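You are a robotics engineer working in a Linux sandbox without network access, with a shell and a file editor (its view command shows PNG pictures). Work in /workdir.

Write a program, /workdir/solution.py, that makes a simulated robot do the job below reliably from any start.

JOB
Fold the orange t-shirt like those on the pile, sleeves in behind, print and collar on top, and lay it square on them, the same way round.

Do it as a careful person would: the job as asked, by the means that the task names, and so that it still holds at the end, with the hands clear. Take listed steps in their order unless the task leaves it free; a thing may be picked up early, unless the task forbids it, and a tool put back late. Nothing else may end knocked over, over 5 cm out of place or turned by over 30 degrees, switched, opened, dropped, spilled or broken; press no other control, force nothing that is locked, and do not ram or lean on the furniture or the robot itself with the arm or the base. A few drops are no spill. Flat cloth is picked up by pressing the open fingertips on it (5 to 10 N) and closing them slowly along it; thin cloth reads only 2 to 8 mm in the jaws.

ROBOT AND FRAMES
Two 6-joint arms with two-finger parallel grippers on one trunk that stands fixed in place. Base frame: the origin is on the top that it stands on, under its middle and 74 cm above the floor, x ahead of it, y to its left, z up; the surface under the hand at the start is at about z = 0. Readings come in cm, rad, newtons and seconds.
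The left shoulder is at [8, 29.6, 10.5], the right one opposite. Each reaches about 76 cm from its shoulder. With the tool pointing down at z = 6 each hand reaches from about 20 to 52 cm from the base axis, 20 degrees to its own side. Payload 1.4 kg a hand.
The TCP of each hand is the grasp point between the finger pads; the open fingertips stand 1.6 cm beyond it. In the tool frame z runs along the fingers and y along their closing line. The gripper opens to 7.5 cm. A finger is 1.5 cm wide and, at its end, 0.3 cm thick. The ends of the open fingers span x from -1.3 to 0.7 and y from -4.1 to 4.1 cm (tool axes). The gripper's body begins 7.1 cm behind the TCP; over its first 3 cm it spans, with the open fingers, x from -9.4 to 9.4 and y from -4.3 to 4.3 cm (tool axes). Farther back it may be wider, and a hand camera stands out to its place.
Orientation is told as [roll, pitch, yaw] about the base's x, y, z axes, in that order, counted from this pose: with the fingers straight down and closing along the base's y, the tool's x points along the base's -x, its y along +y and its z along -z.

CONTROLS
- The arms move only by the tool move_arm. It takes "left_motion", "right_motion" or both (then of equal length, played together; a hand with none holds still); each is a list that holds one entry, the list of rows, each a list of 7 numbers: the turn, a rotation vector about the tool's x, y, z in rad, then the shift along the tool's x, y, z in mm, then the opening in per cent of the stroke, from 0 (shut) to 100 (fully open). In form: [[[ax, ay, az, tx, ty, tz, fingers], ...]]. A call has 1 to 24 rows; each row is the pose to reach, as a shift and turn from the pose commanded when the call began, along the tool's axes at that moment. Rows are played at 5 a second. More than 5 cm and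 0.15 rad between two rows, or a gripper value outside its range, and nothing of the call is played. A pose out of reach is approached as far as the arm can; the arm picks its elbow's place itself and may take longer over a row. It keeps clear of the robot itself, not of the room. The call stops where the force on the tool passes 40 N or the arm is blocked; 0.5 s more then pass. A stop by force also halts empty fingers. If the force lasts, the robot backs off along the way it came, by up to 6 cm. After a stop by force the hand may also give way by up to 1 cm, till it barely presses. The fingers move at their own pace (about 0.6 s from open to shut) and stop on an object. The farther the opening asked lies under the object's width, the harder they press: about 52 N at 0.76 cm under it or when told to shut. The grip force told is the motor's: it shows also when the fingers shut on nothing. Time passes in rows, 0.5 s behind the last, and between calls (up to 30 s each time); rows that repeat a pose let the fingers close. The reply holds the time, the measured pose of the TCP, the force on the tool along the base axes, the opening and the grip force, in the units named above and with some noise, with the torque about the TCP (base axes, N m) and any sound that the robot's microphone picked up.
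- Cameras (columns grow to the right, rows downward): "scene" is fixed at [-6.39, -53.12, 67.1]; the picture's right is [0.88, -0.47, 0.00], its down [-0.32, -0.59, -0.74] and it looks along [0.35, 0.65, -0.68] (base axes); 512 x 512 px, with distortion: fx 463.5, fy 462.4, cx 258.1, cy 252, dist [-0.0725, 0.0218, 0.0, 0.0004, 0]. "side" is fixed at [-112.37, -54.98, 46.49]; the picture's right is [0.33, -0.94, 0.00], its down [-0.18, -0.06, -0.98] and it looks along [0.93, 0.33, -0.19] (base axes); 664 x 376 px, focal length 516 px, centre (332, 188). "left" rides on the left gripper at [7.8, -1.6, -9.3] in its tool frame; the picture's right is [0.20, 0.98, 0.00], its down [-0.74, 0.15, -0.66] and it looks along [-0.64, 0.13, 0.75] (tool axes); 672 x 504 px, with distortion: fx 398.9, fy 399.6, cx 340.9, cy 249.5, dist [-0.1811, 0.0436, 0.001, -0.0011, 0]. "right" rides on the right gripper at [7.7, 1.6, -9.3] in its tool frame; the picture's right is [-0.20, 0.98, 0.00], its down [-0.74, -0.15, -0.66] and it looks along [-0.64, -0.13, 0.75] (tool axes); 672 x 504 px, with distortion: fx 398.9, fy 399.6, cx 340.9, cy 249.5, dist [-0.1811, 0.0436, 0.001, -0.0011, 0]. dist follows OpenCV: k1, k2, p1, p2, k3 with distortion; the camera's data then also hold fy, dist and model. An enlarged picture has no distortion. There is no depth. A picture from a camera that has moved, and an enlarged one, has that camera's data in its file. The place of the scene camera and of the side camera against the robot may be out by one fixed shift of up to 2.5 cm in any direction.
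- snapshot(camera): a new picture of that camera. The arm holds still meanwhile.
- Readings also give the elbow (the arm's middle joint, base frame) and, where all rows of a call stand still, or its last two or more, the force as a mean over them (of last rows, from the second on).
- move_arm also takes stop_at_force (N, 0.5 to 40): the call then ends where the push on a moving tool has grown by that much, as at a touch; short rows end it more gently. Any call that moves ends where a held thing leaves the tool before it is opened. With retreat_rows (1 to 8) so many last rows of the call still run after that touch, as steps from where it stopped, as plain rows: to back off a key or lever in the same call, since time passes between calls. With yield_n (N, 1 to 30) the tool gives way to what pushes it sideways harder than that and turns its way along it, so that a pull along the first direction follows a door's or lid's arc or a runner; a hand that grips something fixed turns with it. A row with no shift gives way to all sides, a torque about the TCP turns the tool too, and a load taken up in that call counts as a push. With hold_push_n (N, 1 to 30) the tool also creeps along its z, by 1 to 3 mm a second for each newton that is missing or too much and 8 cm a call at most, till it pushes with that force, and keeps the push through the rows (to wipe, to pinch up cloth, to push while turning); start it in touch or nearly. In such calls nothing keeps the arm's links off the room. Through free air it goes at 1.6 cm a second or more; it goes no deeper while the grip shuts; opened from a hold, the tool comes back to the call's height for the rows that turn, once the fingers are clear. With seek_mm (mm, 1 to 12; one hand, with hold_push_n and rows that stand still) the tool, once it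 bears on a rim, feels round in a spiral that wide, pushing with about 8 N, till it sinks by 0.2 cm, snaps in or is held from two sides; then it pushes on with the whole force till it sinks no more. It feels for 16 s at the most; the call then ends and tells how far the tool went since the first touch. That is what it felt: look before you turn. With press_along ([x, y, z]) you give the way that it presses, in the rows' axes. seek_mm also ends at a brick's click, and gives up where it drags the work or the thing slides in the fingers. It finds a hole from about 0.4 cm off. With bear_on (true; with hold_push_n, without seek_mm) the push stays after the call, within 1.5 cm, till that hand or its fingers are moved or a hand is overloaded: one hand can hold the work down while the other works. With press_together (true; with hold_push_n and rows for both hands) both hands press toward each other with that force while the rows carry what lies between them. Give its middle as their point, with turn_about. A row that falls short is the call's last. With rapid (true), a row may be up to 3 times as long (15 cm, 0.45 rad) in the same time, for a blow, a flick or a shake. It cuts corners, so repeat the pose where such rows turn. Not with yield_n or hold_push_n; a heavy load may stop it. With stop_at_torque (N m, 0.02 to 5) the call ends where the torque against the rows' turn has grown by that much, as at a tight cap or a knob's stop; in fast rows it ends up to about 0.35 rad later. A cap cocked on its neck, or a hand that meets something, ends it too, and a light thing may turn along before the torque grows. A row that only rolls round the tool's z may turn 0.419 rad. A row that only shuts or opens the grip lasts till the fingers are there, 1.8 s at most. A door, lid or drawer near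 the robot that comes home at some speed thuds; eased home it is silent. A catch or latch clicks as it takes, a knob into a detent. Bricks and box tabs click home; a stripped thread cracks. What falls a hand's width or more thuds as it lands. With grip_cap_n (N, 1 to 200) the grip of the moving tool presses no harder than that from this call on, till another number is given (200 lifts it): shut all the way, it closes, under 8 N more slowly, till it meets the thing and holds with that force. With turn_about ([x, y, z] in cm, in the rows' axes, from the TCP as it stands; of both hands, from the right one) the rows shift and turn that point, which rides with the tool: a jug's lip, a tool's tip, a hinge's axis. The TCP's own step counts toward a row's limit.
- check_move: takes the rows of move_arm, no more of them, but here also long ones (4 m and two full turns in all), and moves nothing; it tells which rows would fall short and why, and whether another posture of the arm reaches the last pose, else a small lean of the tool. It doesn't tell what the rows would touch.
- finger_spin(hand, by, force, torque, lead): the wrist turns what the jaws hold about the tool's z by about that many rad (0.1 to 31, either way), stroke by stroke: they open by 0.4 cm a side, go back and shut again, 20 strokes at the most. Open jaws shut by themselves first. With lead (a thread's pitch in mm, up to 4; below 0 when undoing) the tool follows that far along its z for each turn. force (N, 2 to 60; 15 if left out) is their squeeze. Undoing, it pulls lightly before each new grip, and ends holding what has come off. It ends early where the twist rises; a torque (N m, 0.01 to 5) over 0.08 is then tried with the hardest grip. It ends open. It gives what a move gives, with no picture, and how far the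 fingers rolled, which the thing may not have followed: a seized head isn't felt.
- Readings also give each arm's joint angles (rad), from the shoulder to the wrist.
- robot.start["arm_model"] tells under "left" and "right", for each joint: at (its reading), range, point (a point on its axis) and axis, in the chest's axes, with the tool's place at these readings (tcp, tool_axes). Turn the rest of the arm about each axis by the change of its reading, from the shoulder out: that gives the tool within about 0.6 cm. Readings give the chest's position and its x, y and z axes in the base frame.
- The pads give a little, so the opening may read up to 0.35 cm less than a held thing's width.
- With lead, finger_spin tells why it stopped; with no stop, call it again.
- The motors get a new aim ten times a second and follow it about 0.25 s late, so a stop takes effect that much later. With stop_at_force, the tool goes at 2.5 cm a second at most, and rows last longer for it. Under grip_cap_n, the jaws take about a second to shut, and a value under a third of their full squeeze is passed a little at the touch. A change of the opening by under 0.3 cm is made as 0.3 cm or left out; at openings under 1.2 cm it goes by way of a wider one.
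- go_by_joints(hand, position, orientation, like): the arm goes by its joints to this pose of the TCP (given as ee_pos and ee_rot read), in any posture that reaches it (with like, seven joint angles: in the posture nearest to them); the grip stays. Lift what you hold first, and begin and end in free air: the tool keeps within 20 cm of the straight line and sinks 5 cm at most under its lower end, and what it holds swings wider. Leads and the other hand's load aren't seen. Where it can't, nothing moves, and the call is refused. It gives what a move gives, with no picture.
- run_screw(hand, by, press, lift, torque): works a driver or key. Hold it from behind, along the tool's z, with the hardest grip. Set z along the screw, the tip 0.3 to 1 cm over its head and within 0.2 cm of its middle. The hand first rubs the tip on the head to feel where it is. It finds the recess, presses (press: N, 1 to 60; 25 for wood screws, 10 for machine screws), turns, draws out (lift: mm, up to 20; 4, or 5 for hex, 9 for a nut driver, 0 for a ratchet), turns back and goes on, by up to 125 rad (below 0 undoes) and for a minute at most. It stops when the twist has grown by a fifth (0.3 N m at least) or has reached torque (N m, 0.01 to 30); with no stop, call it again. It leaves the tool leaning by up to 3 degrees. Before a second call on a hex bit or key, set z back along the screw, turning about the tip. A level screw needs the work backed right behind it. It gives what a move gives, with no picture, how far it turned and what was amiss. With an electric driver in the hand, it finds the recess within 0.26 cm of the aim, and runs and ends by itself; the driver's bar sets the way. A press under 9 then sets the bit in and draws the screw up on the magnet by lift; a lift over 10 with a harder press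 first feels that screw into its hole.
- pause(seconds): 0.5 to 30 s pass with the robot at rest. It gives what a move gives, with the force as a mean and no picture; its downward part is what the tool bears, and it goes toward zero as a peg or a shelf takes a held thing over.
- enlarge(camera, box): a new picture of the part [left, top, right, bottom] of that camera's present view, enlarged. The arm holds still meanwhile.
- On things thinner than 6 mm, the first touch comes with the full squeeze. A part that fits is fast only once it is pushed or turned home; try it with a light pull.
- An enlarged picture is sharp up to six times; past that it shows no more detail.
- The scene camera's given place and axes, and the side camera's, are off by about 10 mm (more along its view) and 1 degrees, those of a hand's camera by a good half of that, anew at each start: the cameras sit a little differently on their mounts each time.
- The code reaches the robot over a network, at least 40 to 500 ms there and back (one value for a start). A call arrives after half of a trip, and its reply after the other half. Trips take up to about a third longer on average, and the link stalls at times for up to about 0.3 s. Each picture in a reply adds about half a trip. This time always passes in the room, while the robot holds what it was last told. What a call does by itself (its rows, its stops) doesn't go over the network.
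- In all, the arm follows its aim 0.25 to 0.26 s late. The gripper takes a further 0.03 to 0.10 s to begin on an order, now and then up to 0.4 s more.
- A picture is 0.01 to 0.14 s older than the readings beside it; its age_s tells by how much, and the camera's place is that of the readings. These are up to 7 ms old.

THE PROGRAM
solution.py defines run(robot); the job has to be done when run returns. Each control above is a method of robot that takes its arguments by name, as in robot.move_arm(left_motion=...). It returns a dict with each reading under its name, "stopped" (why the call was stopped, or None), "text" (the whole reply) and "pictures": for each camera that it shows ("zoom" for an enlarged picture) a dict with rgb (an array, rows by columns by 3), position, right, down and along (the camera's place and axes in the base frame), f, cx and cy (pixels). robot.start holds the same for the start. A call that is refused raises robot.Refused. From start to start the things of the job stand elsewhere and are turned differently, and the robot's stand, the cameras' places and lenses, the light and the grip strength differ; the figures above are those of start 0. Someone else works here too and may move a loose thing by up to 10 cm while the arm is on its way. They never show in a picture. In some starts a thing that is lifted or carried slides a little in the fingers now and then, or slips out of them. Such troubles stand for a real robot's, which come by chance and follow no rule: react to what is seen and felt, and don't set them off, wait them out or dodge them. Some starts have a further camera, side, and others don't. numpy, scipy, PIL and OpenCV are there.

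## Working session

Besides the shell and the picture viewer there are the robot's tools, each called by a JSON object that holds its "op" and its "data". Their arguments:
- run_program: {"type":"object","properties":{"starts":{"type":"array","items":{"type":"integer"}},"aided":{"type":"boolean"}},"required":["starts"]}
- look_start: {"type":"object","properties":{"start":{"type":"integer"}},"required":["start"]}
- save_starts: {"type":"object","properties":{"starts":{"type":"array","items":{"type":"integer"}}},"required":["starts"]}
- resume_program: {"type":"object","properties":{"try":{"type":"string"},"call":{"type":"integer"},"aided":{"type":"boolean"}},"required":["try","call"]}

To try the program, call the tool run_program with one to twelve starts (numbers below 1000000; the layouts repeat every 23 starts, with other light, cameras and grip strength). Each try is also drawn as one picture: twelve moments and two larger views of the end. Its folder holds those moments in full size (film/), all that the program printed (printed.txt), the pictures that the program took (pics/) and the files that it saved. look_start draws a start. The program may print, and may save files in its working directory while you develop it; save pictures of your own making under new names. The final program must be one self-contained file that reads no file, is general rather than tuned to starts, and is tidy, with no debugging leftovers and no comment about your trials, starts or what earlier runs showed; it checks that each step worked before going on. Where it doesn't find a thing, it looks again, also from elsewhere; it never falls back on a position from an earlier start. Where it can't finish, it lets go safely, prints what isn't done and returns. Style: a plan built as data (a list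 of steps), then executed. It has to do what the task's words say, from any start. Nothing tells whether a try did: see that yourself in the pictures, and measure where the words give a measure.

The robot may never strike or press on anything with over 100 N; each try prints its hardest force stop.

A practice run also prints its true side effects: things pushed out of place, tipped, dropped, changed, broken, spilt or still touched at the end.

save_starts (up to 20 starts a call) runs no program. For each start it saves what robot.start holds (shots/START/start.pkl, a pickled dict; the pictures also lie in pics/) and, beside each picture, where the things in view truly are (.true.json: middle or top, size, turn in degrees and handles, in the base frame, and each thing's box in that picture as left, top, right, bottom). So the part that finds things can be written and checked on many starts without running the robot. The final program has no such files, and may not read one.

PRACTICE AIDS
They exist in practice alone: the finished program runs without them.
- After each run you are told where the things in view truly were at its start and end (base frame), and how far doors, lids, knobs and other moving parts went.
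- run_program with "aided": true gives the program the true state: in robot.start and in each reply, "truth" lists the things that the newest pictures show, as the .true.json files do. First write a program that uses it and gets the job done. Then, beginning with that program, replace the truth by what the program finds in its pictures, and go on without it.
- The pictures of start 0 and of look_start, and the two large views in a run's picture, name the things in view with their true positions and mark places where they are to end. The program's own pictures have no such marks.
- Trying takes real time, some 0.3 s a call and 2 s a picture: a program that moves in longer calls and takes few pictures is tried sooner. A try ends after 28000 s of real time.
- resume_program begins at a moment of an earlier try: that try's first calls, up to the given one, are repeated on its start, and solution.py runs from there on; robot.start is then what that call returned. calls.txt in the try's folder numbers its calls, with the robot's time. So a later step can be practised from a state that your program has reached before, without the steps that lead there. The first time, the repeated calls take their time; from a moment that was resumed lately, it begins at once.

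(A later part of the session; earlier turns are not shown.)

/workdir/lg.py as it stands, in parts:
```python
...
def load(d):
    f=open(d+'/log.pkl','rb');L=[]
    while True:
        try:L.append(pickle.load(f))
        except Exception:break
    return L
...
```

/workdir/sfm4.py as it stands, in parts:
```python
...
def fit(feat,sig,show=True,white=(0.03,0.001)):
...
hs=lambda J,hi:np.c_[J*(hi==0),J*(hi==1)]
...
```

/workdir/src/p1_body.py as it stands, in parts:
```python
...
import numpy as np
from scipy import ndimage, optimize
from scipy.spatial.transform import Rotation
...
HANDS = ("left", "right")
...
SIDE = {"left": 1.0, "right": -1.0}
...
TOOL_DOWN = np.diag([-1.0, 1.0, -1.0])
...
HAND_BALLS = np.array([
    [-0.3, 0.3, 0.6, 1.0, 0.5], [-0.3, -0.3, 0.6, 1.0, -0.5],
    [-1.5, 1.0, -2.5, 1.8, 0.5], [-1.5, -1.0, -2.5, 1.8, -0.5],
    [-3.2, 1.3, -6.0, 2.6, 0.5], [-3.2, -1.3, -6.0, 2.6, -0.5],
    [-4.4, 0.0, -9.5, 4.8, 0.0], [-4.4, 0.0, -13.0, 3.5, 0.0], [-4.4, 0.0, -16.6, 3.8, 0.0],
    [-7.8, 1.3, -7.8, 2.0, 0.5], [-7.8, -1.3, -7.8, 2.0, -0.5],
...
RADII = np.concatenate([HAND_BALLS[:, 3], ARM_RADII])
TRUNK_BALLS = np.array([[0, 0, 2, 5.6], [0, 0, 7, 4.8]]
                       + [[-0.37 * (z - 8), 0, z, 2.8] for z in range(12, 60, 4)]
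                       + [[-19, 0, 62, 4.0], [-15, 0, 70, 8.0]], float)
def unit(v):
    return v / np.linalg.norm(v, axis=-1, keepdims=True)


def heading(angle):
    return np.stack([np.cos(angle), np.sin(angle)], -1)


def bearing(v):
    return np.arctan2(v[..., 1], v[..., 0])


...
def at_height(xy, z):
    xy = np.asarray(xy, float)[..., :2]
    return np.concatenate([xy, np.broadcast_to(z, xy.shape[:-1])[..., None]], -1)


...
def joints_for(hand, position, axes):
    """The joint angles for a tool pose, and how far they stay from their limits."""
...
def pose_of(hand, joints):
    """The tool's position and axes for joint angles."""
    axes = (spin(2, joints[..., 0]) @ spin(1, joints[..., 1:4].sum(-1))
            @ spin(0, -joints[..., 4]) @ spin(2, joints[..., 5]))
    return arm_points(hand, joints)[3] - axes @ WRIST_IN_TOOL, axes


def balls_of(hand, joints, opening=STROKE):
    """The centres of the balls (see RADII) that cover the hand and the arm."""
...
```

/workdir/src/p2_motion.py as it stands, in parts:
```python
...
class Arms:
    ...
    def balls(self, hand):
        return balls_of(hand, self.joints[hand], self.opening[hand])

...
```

```bash
cd /workdir; cat > sfm5.py <<'E'
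from sfm4 import *
def sk(v): return np.array([[0,-v[2],v[1]],[v[2],0,-v[0]],[-v[1],v[0],0]])
Z=np.zeros((3,3))
gauge=lambda v:np.c_[np.block([[np.eye(3)*57.3,-sk(v['C'])],[Z,np.eye(3)]]),np.r_[v['C']*.573,0,0,0],np.zeros((6,5))]
mount=lambda v:np.block([[v['R']*57.3,Z],[Z,v['R']]])
sig=[0.004]*6+[0.55]*3+[0.007]*3
x,r=fit(lambda v,J,t,hi:np.c_[gauge(v),hs(J,hi),J*t],sig)
X2=(X-x[:3]*57.3-np.cross(x[3:6],X))/(1+x[6]*.573)
for nm,m in dict(plateL=(abs(X2[:,0]-6)<5)&(abs(X2[:,1]-22)<3),plateR=(abs(X2[:,0]-6)<5)&(abs(X2[:,1]+22)<3),table=(X2[:,0]>35)&(abs(X2[:,1])<25),pile=(X2[:,1]<-32)&(X2[:,0]>17)).items():
    if m.sum(): print(nm,m.sum(),np.percentile(X2[m,2],[10,50,90]))
for wh in [(0.06,0.002),(0.1,0.003),(0.15,0.004),(0.1,0.005)]: fit(lambda v,J,t,hi:np.c_[gauge(v),hs(J,hi),J*t],sig,False,wh)
for s in [0.001,0.002,0.004,0.008]: fit(lambda v,J,t,hi:np.c_[gauge(v),hs(J,hi),J*t],[s]*6+sig[6:],False,(0.1,0.003))
fit(lambda v,J,t,hi:np.c_[gauge(v),hs(J,hi)],sig,True,(0.1,0.003))
fit(lambda v,J,t,hi:np.c_[gauge(v),hs(J,hi),J*t,hs(mount(v),hi)],sig,True,(0.1,0.003))
fit(lambda v,J,t,hi:np.c_[gauge(v),hs(J,hi),J*t,J*np.tanh(t/0.1)],sig,True,(0.1,0.003))
E
python3 sfm5.py | grep -v "^+-\|^ [0-9]"
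```

```text
chi 4411 evid 7500 res [0.89 1.27 2.05 1.08 0.28 1.14]
[[ 2.05 -0.76  0.19 -1.29 -1.77  0.53]
 [-7.01  0.    0.    0.    0.    0.  ]
 [ 0.26  0.3  -0.13  3.23  2.58 -2.58]
 [ 1.35  0.63 -0.66  2.02 -2.38  0.8 ]
 [ 0.    0.04  0.1   0.43  0.52  0.83]]
per-run rms [0.15 0.21 0.19 0.16 0.09 0.1  0.62 0.31 0.63 0.34 0.46 0.29]
plateL 25 [-0.37 -0.2   0.23]
plateR 18 [-0.96 -0.92 -0.7 ]
pile 142 [ 1.23  2.13 10.13]
chi 1955 evid 5658 res [0.87 1.2  2.   1.12 0.58 1.07]
chi 1120 evid 5349 res [0.8  1.02 1.73 0.96 0.77 0.85]
chi 728 evid 5425 res [0.7  0.81 1.42 0.74 0.8  0.66]
chi 766 evid 5384 res [0.83 1.03 1.79 0.9  0.88 0.79]
chi 1210 evid 5291 res [0.83 1.1  1.92 0.75 0.58 0.87]
chi 1160 evid 5302 res [0.81 1.05 1.83 0.84 0.66 0.86]
chi 1120 evid 5349 res [0.8  1.02 1.73 0.96 0.77 0.85]
chi 1098 evid 5440 res [0.81 1.   1.67 1.05 0.89 0.84]
chi 1299 evid 5483 res [0.78 1.01 1.8  0.9  0.56 0.92]
[[ 1.79 -0.68 -0.05 -1.15 -1.21  0.33]
 [-5.8   0.    0.    0.    0.    0.  ]
 [ 0.19  0.36 -0.02  3.72  2.67 -2.6 ]
 [ 1.26  0.69 -0.48  2.44 -2.37  0.76]]
per-run rms [0.1  0.16 0.14 0.09 0.07 0.09 0.61 0.3  0.63 0.32 0.43 0.29]
chi 1118 evid 5413 res [0.79 1.02 1.71 0.99 0.74 0.85]
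[[ 1.78 -0.65  0.26 -1.23 -1.09  0.24]
 [-5.62  0.    0.    0.    0.    0.  ]
 [ 0.22  0.23 -0.31  3.28  2.62 -1.16]
 [ 1.26  0.55 -0.77  2.   -2.33  0.82]
 [ 0.    0.06  0.13  0.43  0.53  0.75]
 [ 0.23 -0.29 -0.15  0.1   0.25 -1.47]
 [ 0.06  0.08 -0.29 -0.04  0.06 -0.07]]
per-run rms [0.11 0.15 0.13 0.09 0.07 0.09 0.57 0.3  0.59 0.31 0.41 0.28]
chi 1089 evid 5355 res [0.78 1.01 1.72 0.95 0.71 0.86]
[[ 1.78 -0.65  0.27 -1.19 -1.13  0.25]
 [-5.66  0.    0.    0.    0.    0.  ]
 [ 0.25  0.15  0.13  3.26  2.6  -2.6 ]
 [ 1.26  0.45 -0.32  1.97 -2.33  0.77]
 [ 0.    0.04  0.08  0.31  0.45 -7.45]
 [ 0.    0.17 -0.19  0.12  0.04  0.94]]
per-run rms [0.11 0.14 0.13 0.08 0.07 0.09 0.61 0.3  0.62 0.33 0.44 0.28]
```

```bash
cd /workdir; sed -n '/    def travel/,/    def route/p' src/p2_motion.py | tail -n 46; sed -n '/    def route/,/points = /p' src/p2_motion.py; cat fake.py; python3 - <<'E'
import json,glob
t=json.load(open('shots/0/pics/000_scene.true.json')) if glob.glob('shots/0/pics/000_scene.true.json') else json.load(open(glob.glob('shots/0/pics/*scene*.true.json')[0]))
print(json.dumps(t)[:900])
E
```

```text
            ways = start + share * (goals[hand] - start) + bulge * np.sin(np.pi * share) ** 0.7
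            ways[:, -1] = goals[hand]
            ways = np.clip(ways, JOINT_LOW[hand] + [0.04, 0.04, 0.5, 0.04, 0.04, 0.04], JOINT_HIGH[hand] - 0.04)
            ways[:, -1] = goals[hand]
            balls = balls_of(hand, ways)
            ends = [balls_of(hand, joints)[:2].mean(0) for joints in (start, goals[hand])]
            tips = balls[..., :2, :].mean(-2)
            low = np.minimum.reduce([end[2] - 2.0 + 0.7 * np.linalg.norm((tips - end)[..., :2], axis=-1)
                                     for end in ends])
            steps = np.diff(ways, axis=1, prepend=np.broadcast_to(start, (len(ways), 1, 6)))
            cost = (np.linalg.norm(steps * TRAVEL_WEIGHTS, axis=-1).sum(-1)
                    + self.room.crowding(balls, np.minimum(floor, low)).sum(-1))
            choices[hand] = [(cost[i], ways[i], balls[i])
                             for i in np.argsort(cost)[:10 if len(goals) == 2 else 100]]
        left, right = min(itertools.product(choices["left"], choices["right"]),
                          key=lambda pair: pair[0][0] + pair[1][0] + arms_crowding(pair[0][2], pair[1][2]).sum())
        if len(goals) == 2 and arms_crowding(left[2], right[2])[:-1].max() > 1.0:
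            first = min(HANDS, key=lambda hand: -gap(balls_of(hand, goals[hand]), RADII,
                                                     self.balls(OTHER[hand]), RADII))
            for hand in (first, OTHER[first]):
                self.travel({hand: goals[hand]}, {hand: openings[hand]} if openings else None, floor, speed)
            return
        self.play({hand: way for hand, (_, way, _) in zip(HANDS, (left, right)) if hand in goals},
                  speed, openings)

    def postures(self, hand, position, wish, keep=120):
        """Joint angles that put the TCP at a position, with their cost against a wished-for turn."""
        choices = np.concatenate([[wish], spin(2, bearing(position[:2] - ARM_BASE[hand])) @ WRIST_CHOICES,
                                  Rotation.from_rotvec(self.random.normal(size=(150, 3)) * 0.12).as_matrix() @ wish])
        joints, slack = joints_for(hand, position, choices)
        joints, choices = joints[slack > 0.05], choices[slack > 0.05]
        if not len(joints):
            raise Failure(f"the {hand} hand does not reach {position.round()}")
        change = choices @ wish.T
        twist = np.arctan2(change[:, 1, 0] - change[:, 0, 1], change[:, 0, 0] + change[:, 1, 1])
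        cost = angle_between(choices, wish) ** 2 + 0.7 * twist ** 2
        best = np.argsort(cost)[:3 * keep]
        crowding = self.room.crowding(balls_of(hand, joints[best], self.opening[hand]))
        if (crowding == 0).sum() < keep / 4:
            best = np.argsort(cost)[:20 * keep]
            crowding = self.room.crowding(balls_of(hand, joints[best], self.opening[hand]))
        cost = cost[best] + 1.5 * crowding
        order = np.argsort(cost)[:keep]
        return joints[best[order]], cost[order]

    def route(self, paths, starts=None):
    def route(self, paths, starts=None):
        """Joint angles along paths of (position, wished-for axes), and how crowded they get."""
        starts = starts or self.joints
        points = {hand: [pose_of(hand, starts[hand])] + list(path) for hand, path in paths.items()}
# kinematic stand-in robot for dry runs
import pickle,numpy as np,copy,json
from scipy.spatial.transform import Rotation as Rot
import solution as S
class Fake:
    class Refused(Exception): pass
    def __init__(s,start):
        s.start=pickle.load(open(f'/workdir/shots/{start}/start.pkl','rb'))
        s.start['truth']=json.load(open(f'/workdir/shots/{start}/pics/000_scene.true.json'))['things']
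        s.st=copy.copy(s.start); s.c={h:(np.array(s.st[h+'_ee_pos']),Rot.from_euler('xyz',s.st[h+'_ee_rot']).as_matrix()@S.TOOL_DOWN) for h in S.HANDS}
    def move_arm(s,**k):
        m=3 if k.get('rapid') else 1
        for h in S.HANDS:
            if h+'_motion' in k:
                p,R=q0=s.c[h]
                for i,r in enumerate(k[h+'_motion'][0]):
                    q=(p+R@np.array(r[3:6])/10,R@Rot.from_rotvec(r[:3]).as_matrix())
                    if S.joints_for(h,*q)[1]<-0.02: print('!!!! unreachable',h,i,q[0],S.joints_for(h,*q))
                    if np.linalg.norm(q[0]-q0[0])>5*m or S.angle_between(q[1],q0[1])>0.15*m: print('!!!! too long',np.linalg.norm(q[0]-q0[0]),S.angle_between(q[1],q0[1]))
                    q0=q
                s.c[h]=q;n=i+1; s.st[h+'_width']=max(0.3,round(r[6]*.075,2))
                s.st[h+'_ee_pos']=list(q[0].round(2));s.st[h+'_ee_rot']=list(Rot.from_matrix(q[1]@S.TOOL_DOWN).as_euler('xyz'))
        s.st['t']+=n*.2+.5
        return copy.copy(s.st)
    def snapshot(s,camera): return {**s.st,'pictures':{camera:s.st['pictures'][camera]}}
    def pause(s,seconds): return s.st
{"time_s": 0.0, "things": [{"name": "orange t-shirt", "centre": [16.4, -9.9, 2.6], "corners": [[23.4, -23.7, 1.6], [23.1, -3.2, 2.2], [13.4, 4.2, 0.2], [3.8, -12.7, 0.8]], "top_z": 8.0, "own_corners": [[12.0, -12.3, 0.2], [17.9, -10.2, 2.7], [4.0, -11.7, 0.2], [21.2, -17.2, 0.1]], "lies_open": 0.2, "neck": [13.4, 2.3, 0.3], "box": [175, 280, 321, 375]}, {"name": "folded orange t-shirt", "centre": [40.2, -42.7, 3.1], "size": [21.5, 24.4, 2.1], "yaw": -52.0, "tilt": 0, "foot_top_z": [2.1, 4.1], "box": [411, 337, 524, 501]}, {"name": "folded orange t-shirt", "centre": [40.2, -43.0, 1.0], "size": [21.5, 24.4, 2.1], "yaw": -54.0, "tilt": 0, "foot_top_z": [-0.2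, 2.2], "box": [400, 353, 524, 514]}]}
```

```bash
cd /workdir; cp src/p3_see.py src/old_p3.py; cat > src/p3_pictures.py <<'E'


# ---------------------------------------------------------------- pictures

def gripper_outline(hand):
    """Where the open gripper stands in its camera's picture, in units of the focal length."""
    outline = np.array([[-0.30, -0.23], [-0.19, -0.21], [-0.31, 0.46], [0.13, 0.40], [0.19, -0.11],
                        [0.33, -0.13], [0.72, 0.36], [0.86, 0.70], [0.86, 1.3], [-0.90, 1.3],
                        [-0.95, 0.33], [-0.50, -0.03]])
    return outline * [SIDE[hand], 1.0]


def inside(polygon, points):
    """Which of the points lie in a polygon."""
    result = np.zeros(points.shape[:-1], bool)
    x, y = points[..., 0], points[..., 1]
    for (x0, y0), (x1, y1) in zip(polygon, np.roll(polygon, 1, 0)):
        if y0 != y1:
            result ^= ((y0 > y) != (y1 > y)) & (x < x0 + (y - y0) * (x1 - x0) / (y1 - y0))
    return result


def disc(radius):
    return cv2.getStructuringElement(cv2.MORPH_ELLIPSE, (2 * int(radius) + 1,) * 2)


def grown(mask, radius):
    return cv2.dilate(mask.astype(np.uint8), disc(radius)) > 0


def shrunk(mask, radius):
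    return cv2.erode(mask.astype(np.uint8), disc(radius)) > 0


def blobs(mask, smallest):
    """The connected parts of a mask that have so many cells, the largest first."""
    labels, _ = ndimage.label(mask)
    sizes = np.bincount(labels.ravel())[1:]
    return [labels == index + 1 for index in np.argsort(-sizes) if sizes[index] >= smallest]


class Grid:
    """A square of cells on the table: rows along x, columns along y."""

    def __init__(self, centre, radius, cell):
        self.cell, self.corner = cell, np.asarray(centre, float)[:2] - radius
        steps = np.arange(0, 2 * radius, cell)
        self.points = self.corner + np.stack(np.meshgrid(steps, steps, indexing="ij"), -1)

    def read(self, field, points):
        places = np.moveaxis((np.asarray(points)[..., :2] - self.corner) / self.cell, -1, 0)
        return ndimage.map_coordinates(field, places.reshape(2, -1), order=1,
                                       mode="nearest").reshape(places.shape[1:])


class View:
    """A picture, where it was taken from, and what in it is cloth and what is robot."""

    def __init__(self, picture, camera, joints):
        self.rgb, self.camera, self.joints = picture["rgb"], camera, joints
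        self.place = np.array(picture["position"], float)
        self.frame = np.stack([picture["right"], picture["down"], picture["along"]], 1)
        self.focal = np.array([picture["f"], picture.get("fy", picture["f"])])
        self.middle = np.array([picture["cx"], picture["cy"]])
        self.lens = np.array(picture.get("dist", np.zeros(5)), float)

    def straighten(self, pixels):
        """Pixels as directions in the camera's axes, at a depth of one."""
        bent = flat = (pixels - self.middle) / self.focal
        for _ in range(12):
            flat = flat + bent - self.bend(flat)
        return at_height(flat, 1.0)

    def bend(self, flat):
        square = np.minimum((flat ** 2).sum(-1, keepdims=True), 3.0)
        k1, k2, p1, p2 = self.lens[:4]
        return flat * (1 + k1 * square + k2 * square ** 2 + 2 * (flat @ [p2, p1])[..., None]) + square * [p2, p1]

    def pixels(self, points):
        seen = (points - self.place) @ self.frame
        return self.bend(seen[..., :2] / np.maximum(seen[..., 2:], 1e-2)) * self.focal + self.middle

    def rays(self, pixels):
        return unit(self.straighten(pixels)) @ self.frame.T

    def sort_pixels(self, balls, radii):
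        """Tell cloth, table and wall apart, leaving out the robot, which is given as balls."""
        rows, columns = self.rgb.shape[:2]
        flat = self.straighten(np.stack(np.meshgrid(np.arange(1.5, columns, 4), np.arange(1.5, rows, 4)), -1))
        rays, toward = unit(flat) @ self.frame.T, balls - self.place

        def full(mask):
            return cv2.resize(mask.astype(np.uint8), (columns, rows), interpolation=cv2.INTER_NEAREST) > 0

        robot = full((rays @ toward.T > np.sqrt(np.maximum((toward ** 2).sum(1) - radii ** 2, 1.0))).any(-1))
        red, green, blue = np.moveaxis(cv2.GaussianBlur(self.rgb.astype(np.float32), (0, 0), 1.0) + 2, -1, 0)
        orange = (red > 1.55 * green) & (red > 1.9 * blue) & (red > blue + 22)
        light = np.percentile(green[~orange][::7], 85) if (~orange).any() else 255.0
        self.bright = ~orange & (green > 0.45 * light)
        if self.camera in HANDS:
            fingers = inside(gripper_outline(self.camera), flat[..., :2])
            fingers = full(shrunk(fingers, 7)) | grown(full(grown(fingers, 8)) & (red < 0.55 * light), 5)
            robot, orange = robot | fingers, orange & ~fingers
        self.cloth = grown(shrunk(orange, 1), 1)
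        self.clear = ~robot | self.cloth
        self.warmth = np.log(red / blue)

    def from_above(self, image, grid, height=0.0):
        """An image of this picture's size as it falls on a level plane."""
        pixels = np.clip(self.pixels(at_height(grid.points, height)), -9, 9999).astype(np.float32)
        return cv2.remap(image.astype(np.float32), pixels, None, cv2.INTER_LINEAR)

    def steepness(self, grid):
        """How far this view can be trusted for each cell: the more, the steeper and nearer it is."""
        distance = np.linalg.norm(at_height(grid.points, 0.0) - self.place, axis=-1)
        return (self.place[2] / distance) ** 4 * 50 / distance
E
cat > t1.py <<'E'
import pickle,numpy as np,cv2,sys
exec(open('src/p1_body.py').read()+open('src/p3_pictures.py').read())
import matplotlib; 
out=[]
G=Grid((20,-10),90,1.0)
for s in map(int,sys.argv[1:]):
    st=pickle.load(open(f'shots/{s}/start.pkl','rb'))
    J={h:joints_for(h,np.array(st[h+'_ee_pos']),Rotation.from_euler('xyz',st[h+'_ee_rot']).as_matrix()@TOOL_DOWN)[0] for h in HANDS}
    col=[]
    for c in ('scene','left','right'):
        v=View(st['pictures'][c],c,J)
        n=len(HAND_BALLS);B=np.concatenate([balls_of(h,J[h])[n*(h==c):] for h in HANDS]+[TRUNK_BALLS[:,:3]]);R=np.concatenate([RADII[n*(h==c):] for h in HANDS]+[TRUNK_BALLS[:,3]])
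        v.sort_pixels(B,R+1.5)
        w=cv2.applyColorMap(np.clip((v.warmth+0.1)*300,0,255).astype(np.uint8),cv2.COLORMAP_JET)[...,::-1].copy(); w[~v.bright]=60; w[v.cloth]=255; w[~v.clear]=0
        col+=[cv2.resize(v.rgb,(200,150),interpolation=cv2.INTER_AREA),cv2.resize(w,(200,150),interpolation=cv2.INTER_AREA)]
    out.append(np.vstack(col))
cv2.imwrite('v/a.png',np.hstack(out)[...,::-1])
E
sed -i 's/^import matplotlib; //' t1.py; python3 t1.py 0 1 4 5 10 11 12 21
```

```text
(no output)
```

View /workdir/v/a.png

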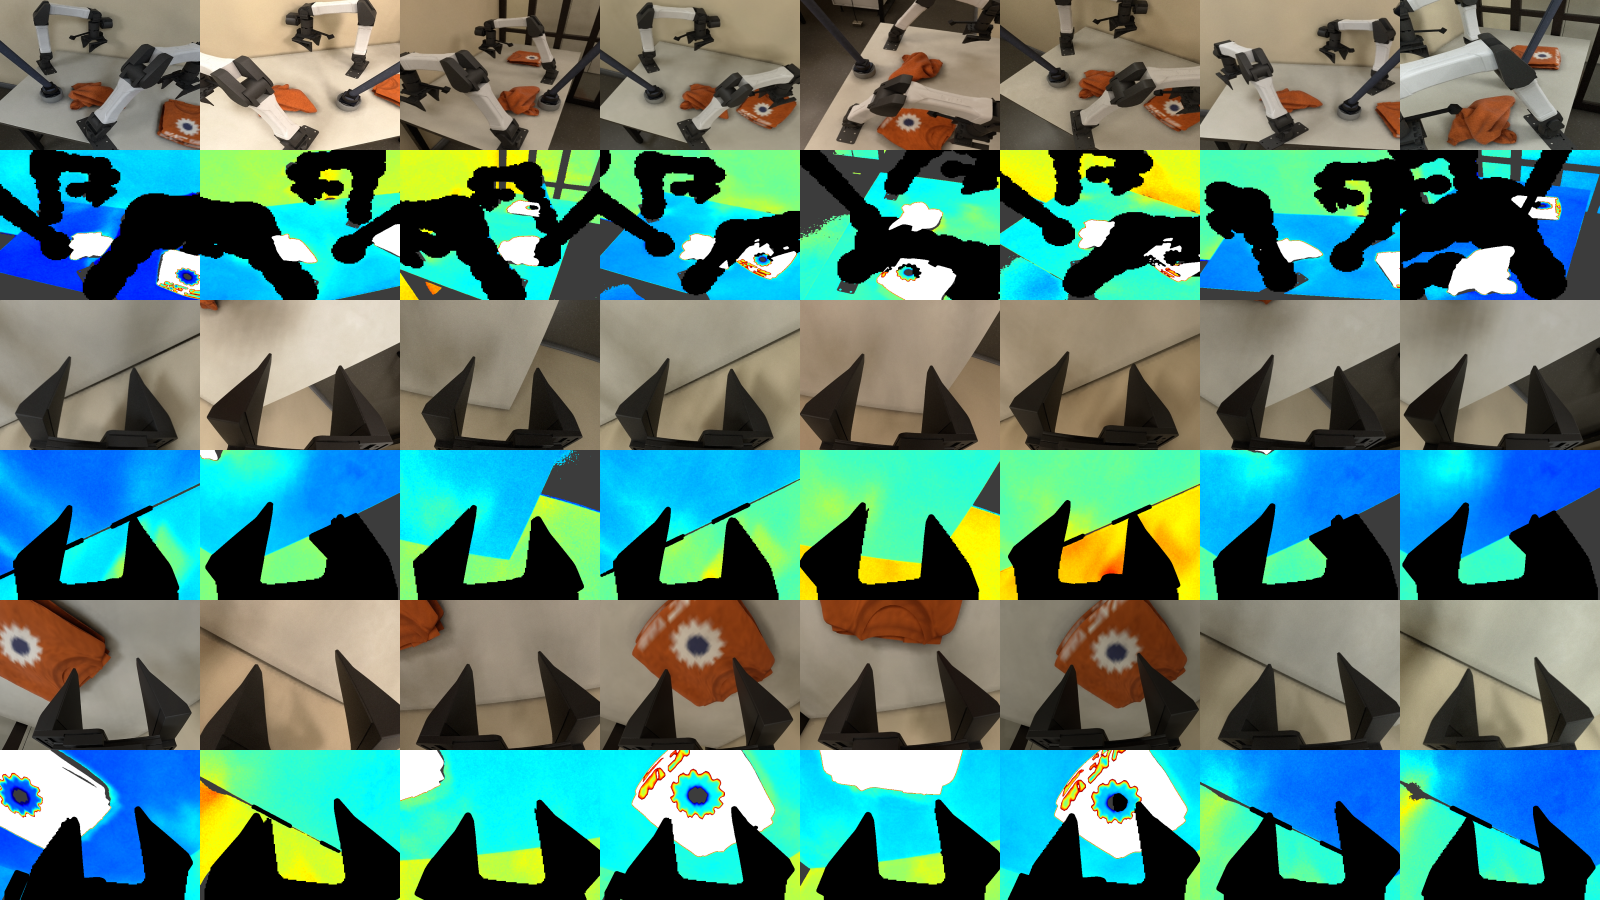

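```bash
cd /workdir; mv src/p3_see.py /tmp/; cat > src/p4_survey.py <<'E'


# ---------------------------------------------------------------- what the pictures tell of the room

def best_line(points, votes, angles):
    """The line, as (normal, offset), that has the largest sum of votes beyond it, and that sum."""
    best = (None, 0.0)
    for normal in heading(angles):
        along = points @ normal
        beyond = np.bincount((2 * np.maximum(along, 0)).astype(int), votes, 40)[::-1].cumsum()[::-1]
        index = 8 + beyond[8:].argmax()
        if beyond[index] > best[1]:
            best = (normal, index / 2), beyond[index]
    return best


def find_table(views):
    """The wall, which is of a warmer colour than the table, and the table's other edges."""
    grid = Grid((15, 0), 90, 1.0)
    table, wall, seen = np.zeros((3,) + grid.points.shape[:2])
    home = np.linalg.norm(grid.points - [18, -8], axis=-1) < 42
    for view in views:
        clear = view.clear & ~grown(ndimage.binary_fill_holes(view.cloth), 12)
        weight = (view.from_above(clear, grid) > 0.9) * view.steepness(grid) ** 0.4
        bright = view.from_above(view.bright, grid) > 0.5
        warmth = view.from_above(view.warmth, grid)
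        sample = warmth[home & bright & (weight > 0)]
        if len(sample) > 20:
            warm = warmth > np.percentile(sample, 30) + 0.12
            table += weight * (bright & ~warm)
            wall += weight * (bright & warm)
            seen += weight
    known = (seen > 0) & (np.linalg.norm(grid.points - [15, 0], axis=-1) < 90)
    points, table, wall, seen = grid.points[known], table[known], wall[known], seen[known]
    line, support = best_line(points, wall - table, np.radians(np.arange(-120, 121)))
    if support < 30:
        return [], []
    edges = [best_line(points, (seen - 2 * table) * (points @ line[0] < line[1]),
                       bearing(line[0]) + np.radians(turn + np.arange(-2, 3))) for turn in (90, 180, 270)]
    return [line], [edge for edge, support in edges if support > 15]


def skew(v):
    return np.cross(v[..., None, :], -np.eye(3))


def feature_tracks(views):
    """Spots of the scene that three or more views show: their directions by spot and view."""
    sift, equalize = cv2.SIFT_create(900, contrastThreshold=0.02), cv2.createCLAHE(2.0, (4, 4))
    spots = []
    for view in views:
        grey = equalize.apply(cv2.GaussianBlur(np.ascontiguousarray(view.rgb[..., 0]), (0, 0), 0.8))
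        keys, codes = sift.detectAndCompute(grey, (grown(view.cloth, 12) & shrunk(view.clear, 6)).astype(np.uint8))
        pixels = np.array([key.pt for key in keys]).reshape(-1, 2)
        codes = np.zeros((0, 128)) if codes is None else np.sqrt(codes / codes.sum(1, keepdims=True))
        rays = view.rays(pixels)
        spots.append((view.straighten(pixels)[:, :2], codes,
                      view.place + rays * (3.0 - view.place[2]) / np.minimum(rays[:, 2:], -0.01)))
    pairs = []
    for (i, (flat, codes, ground)), (j, (flat_j, codes_j, ground_j)) in itertools.combinations(enumerate(spots), 2):
        if min(len(flat), len(flat_j)) < 10:
            continue
        unlike = np.sqrt(np.abs(2 - 2 * codes @ codes_j.T))
        unlike[np.linalg.norm(ground[:, None] - ground_j, axis=-1) > 10] = 1.0
        mate, nearest = unlike.argmin(1), np.partition(unlike, 1, axis=1)
        own = np.flatnonzero((nearest[:, 0] < np.minimum(0.85 * nearest[:, 1], 0.45))
                             & (unlike.argmin(0)[mate] == np.arange(len(mate))))
        if len(own) >= 10:
            agree = cv2.findHomography(flat[own], flat_j[mate[own]], cv2.RANSAC, 0.025)[1].ravel() > 0
            if agree.sum() >= 9:
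                pairs.append([((i, a), (j, mate[a])) for a in own[agree]])
    tracks = {}
    for first, second in itertools.chain(*sorted(pairs, key=len, reverse=True)):
        track, other = (tracks.setdefault(key, dict([key])) for key in (first, second))
        if not track.keys() & other.keys():
            track.update(other)
            tracks.update(dict.fromkeys(other.items(), track))
    tracks = [track for track in {id(track): track for track in tracks.values()}.values() if len(track) > 2]
    directions, seen = np.zeros((len(tracks), len(views), 2)), np.zeros((len(tracks), len(views)), bool)
    points = np.zeros((len(tracks), 3))
    for row, track in enumerate(tracks):
        for i, a in track.items():
            directions[row, i], seen[row, i] = spots[i][0][a], True
            points[row] += spots[i][2][a] / len(track)
    return directions, seen, points


ERROR_SPREAD = np.array([0.02, 0.014, 0.014, 0.045, 0.045, 0.045, 0.55, 0.55, 0.55, 0.008, 0.008, 0.008])
VIEW_SPREAD = np.array([0.1, 0.1, 0.1, 0.003, 0.003, 0.003])


def find_errors(views):
    """Bundle adjustment: for each hand, by how much its joints and its camera's mount are misread.

    Also tells how ill the views fit that: about one if all is well."""
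    directions, seen, points = feature_tracks(views)
    if len(points) < 20:
        return dict.fromkeys(HANDS, np.zeros(12)), np.inf
    effect = np.zeros((len(views), 6, 2, 12))
    for index, view in enumerate(views):
        joints, columns = view.joints[view.camera], effect[index, :, HANDS.index(view.camera)]
        position, axes = pose_of(view.camera, joints)
        positions, turned = pose_of(view.camera, joints + 1e-4 * np.eye(6))
        turns = Rotation.from_matrix(turned @ axes.T).as_rotvec()
        columns[:, :6] = np.c_[positions - position + np.cross(turns, view.place - position), turns].T / 1e-4
        columns[:3, 6:9] = columns[3:, 9:] = axes
    effect, variance = effect.reshape(-1, 24), np.tile(ERROR_SPREAD, 2) ** 2
    prior = np.linalg.inv(effect * variance @ effect.T + np.diag(np.tile(VIEW_SPREAD, len(views)) ** 2))
    shifts = np.zeros((len(views), 6))
    for noise in np.geomspace(0.08, 0.003, 22):
        frames = Rotation.from_rotvec(shifts[:, 3:]).as_matrix() @ [view.frame for view in views]
        toward = points[:, None] - [view.place for view in views] - shifts[:, :3]
        local = np.einsum("tvi,vij->tvj", toward, frames)
        flat = local[..., :2] / local[..., 2:]
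        miss = flat - directions
        weight = seen / np.sqrt(noise ** 2 + (miss ** 2).sum(-1))
        by_point = np.swapaxes(frames[..., :2] - frames[..., 2:] * flat[:, :, None], -1, -2)
        by_point *= (weight / local[..., 2])[..., None, None]
        by_view = np.concatenate([-by_point, by_point @ skew(toward)], -1)
        miss *= weight[..., None]
        inverse = np.linalg.inv(np.einsum("tvki,tvkj->tij", by_point, by_point) + 0.01 * np.eye(3))
        link = np.einsum("tvki,tvkj->tvij", by_view, by_point).reshape(len(points), -1, 3)
        pull = np.einsum("tvki,tvk->ti", by_point, miss)
        matrix = (linalg.block_diag(*np.einsum("tvki,tvkj->vij", by_view, by_view))
                  - np.tensordot(link @ inverse, link, ([0, 2], [0, 2])))
        slope = np.einsum("tvki,tvk->vi", by_view, miss).ravel() - np.einsum("tij,tj->i", link @ inverse, pull)
        step = -np.linalg.solve(matrix + prior, slope + prior @ shifts.ravel())
        shifts += step.reshape(-1, 6)
        points -= np.clip(np.einsum("tij,tj->ti", inverse, pull + step @ link), -3, 3)
    errors = variance * (effect.T @ prior @ shifts.ravel())
    fitted = (seen & (np.linalg.norm(flat - directions, axis=-1) < 0.006)).sum(0) >= 12
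    if min(sum(fit for fit, view in zip(fitted, views) if view.camera == hand) for hand in HANDS) < 4:
        return dict(zip(HANDS, errors.reshape(2, 12))), np.inf
    return dict(zip(HANDS, errors.reshape(2, 12))), shifts.ravel() @ prior @ shifts.ravel() / (4 * fitted.sum())
E
sed -i 's/from scipy import ndimage, optimize/from scipy import linalg, ndimage, optimize/' src/p1_body.py
cat > tv.py <<'E'
import pickle,numpy as np,cv2,sys,glob,time,lg
exec(open('src/p1_body.py').read()+open('src/p3_pictures.py').read()+open('src/p4_survey.py').read())
np.set_printoptions(precision=2,suppress=True,linewidth=190)
def mk(p,c,st):
    J={h:joints_for(h,np.array(st[h+'_ee_pos']),Rotation.from_euler('xyz',st[h+'_ee_rot']).as_matrix()@TOOL_DOWN)[0] for h in HANDS}
    v=View(p,c,J)
    n=len(HAND_BALLS);B=np.concatenate([balls_of(h,J[h])[n*(h==c):] for h in HANDS]+[TRUNK_BALLS[:,:3]]);R=np.concatenate([RADII[n*(h==c):] for h in HANDS]+[TRUNK_BALLS[:,3]])
    v.sort_pixels(B,R+1.5); return v
E
cat > t1.py <<'E'
from tv import *
for s in list(range(26))+[46,47]:
    st=pickle.load(open(f'shots/{s}/start.pkl','rb'))
    w,e=find_table([mk(st['pictures'][c],c,st) for c in ('scene','left','right')])
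    print(s,[(round(np.degrees(bearing(n))),float(o)) for n,o in w+e],end=' | ')
print()
for d in sorted(glob.glob('runs/007_*')):
    V=[]
    for name,k,r,tag in lg.load(d):
        if 'left_ee_pos' in r: last=r
        if tag=='cal' and name=='snapshot' and len(V)<16: V.append(mk(lg.pic(r['pictures'][k['camera']]),k['camera'],last))
    if len(V)<12: continue
    t=time.time();e,ill=find_errors(V)
    print(d[-3:],len(V),np.degrees(e['left'][:6]),np.degrees(e['right'][:6]),round(ill,2),round(time.time()-t,1))
E
python3 t1.py
```

```text
0 [(67, 52.0), (155, 24.5)] | 1 [(-45, 49.0), (47, 61.5), (134, 23.0)] | 2 [(-3, 66.0), (89, 37.0), (179, 7.5)] | 3 [(45, 48.5), (133, 26.5)] | 4 [(-2, 62.5), (90, 37.5), (178, 8.0)] | 5 [(45, 48.5), (137, 25.0), (-134, 23.0)] | 6 [(44, 49.0), (135, 21.0), (-136, 23.0)] | 7 [(47, 48.5), (135, 21.5)] | 8 [(40, 50.5), (132, 21.5), (-138, 18.0)] | 9 [(46, 49.0), (136, 19.0)] | 10 [(0, 64.5), (92, 43.0), (178, 14.0)] | 11 [(51, 47.5), (139, 24.5)] | 12 [(-37, 49.0), (51, 60.0), (141, 21.0)] | 13 [(0, 63.5), (90, 47.5), (-179, 6.5), (-89, 72.5)] | 14 [(46, 47.0), (137, 22.0), (-134, 22.0)] | 15 [(-14, 79.5), (168, 7.0)] | 16 [(50, 48.5), (142, 20.5), (-132, 24.5)] | 17 [(45, 48.5)] | 18 [(50, 47.5), (138, 25.5), (-132, 24.0)] | 19 [(-4, 61.0), (88, 37.5), (174, 10.0)] | 20 [(46, 49.0), (135, 21.5), (-135, 21.0)] | 21 [(-44, 49.5), (48, 61.0), (134, 23.0)] | 22 [(47, 48.5), (135, 19.5), (-134, 25.0)] | 23 [(43, 50.5)] | 24 [(-15, 47.5), (77, 52.5), (163, 4.0), (-103, 64.0)] | 25 [(-2, 65.5), (89, 38.5), (180, 5.5)] | 46 [(47, 50.0), (139, 19.0), (-135, 19.5)] | 47 [(-46, 52.5), (46, 64.0), (135, 20.0)] | 
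117 12 [-0.65  0.16 -0.05  3.79  2.82 -2.14] [ 0.83  0.39 -0.41  2.52 -2.03 -0.34] 0.34 0.9
140 16 [-0.01 -0.24  0.22  3.31  3.58 -2.83] [ 1.3   0.06  1.13 -0.42  0.8   1.44] inf 1.1
163 16 [ 0.38  0.67  0.51  3.16  2.74 -2.43] [ 0.61 -0.06 -0.63  3.16 -2.1  -0.73] inf 1.3
186 16 [ 0.24  0.   -0.    3.98  2.78 -2.63] [ 1.22 -0.22 -0.08  2.4  -2.42  0.42] inf 1.1
rt2 16 [ 0.18  0.24 -0.07  3.58  2.51 -2.9 ] [ 1.7  -0.1  -0.1   2.51 -2.21  0.71] inf 1.1
209 16 [ 0.1   0.31  0.2   3.33  2.34 -2.45] [ 1.05 -0.2   0.09  2.38 -2.2   1.07] 0.44 1.2
232 16 [ 0.08 -0.28  0.07  3.76  2.81 -2.65] [ 1.49  0.03 -0.14  1.98 -2.42  0.44] 1.08 1.4
t25 16 [ 0.42 -0.19 -0.05  4.12  2.53 -2.31] [ 1.14  0.03  0.04  2.17 -2.27  0.72] 0.33 1.1
255 16 [ 0.44  0.16  0.33  3.48  2.7  -2.14] [ 1.1   0.09 -0.16  2.18 -2.05  1.03] 0.42 1.1
t48 16 [-0.18  0.76  0.52  2.89  3.61 -2.24] [ 0.37 -0.06  0.04  2.08 -2.15  0.18] inf 1.2
t71 16 [ 0.69  0.22  0.18  3.64  2.13 -2.19] [ 0.91 -0.11 -0.02  2.21 -2.32  0.11] 0.44 1.4
```

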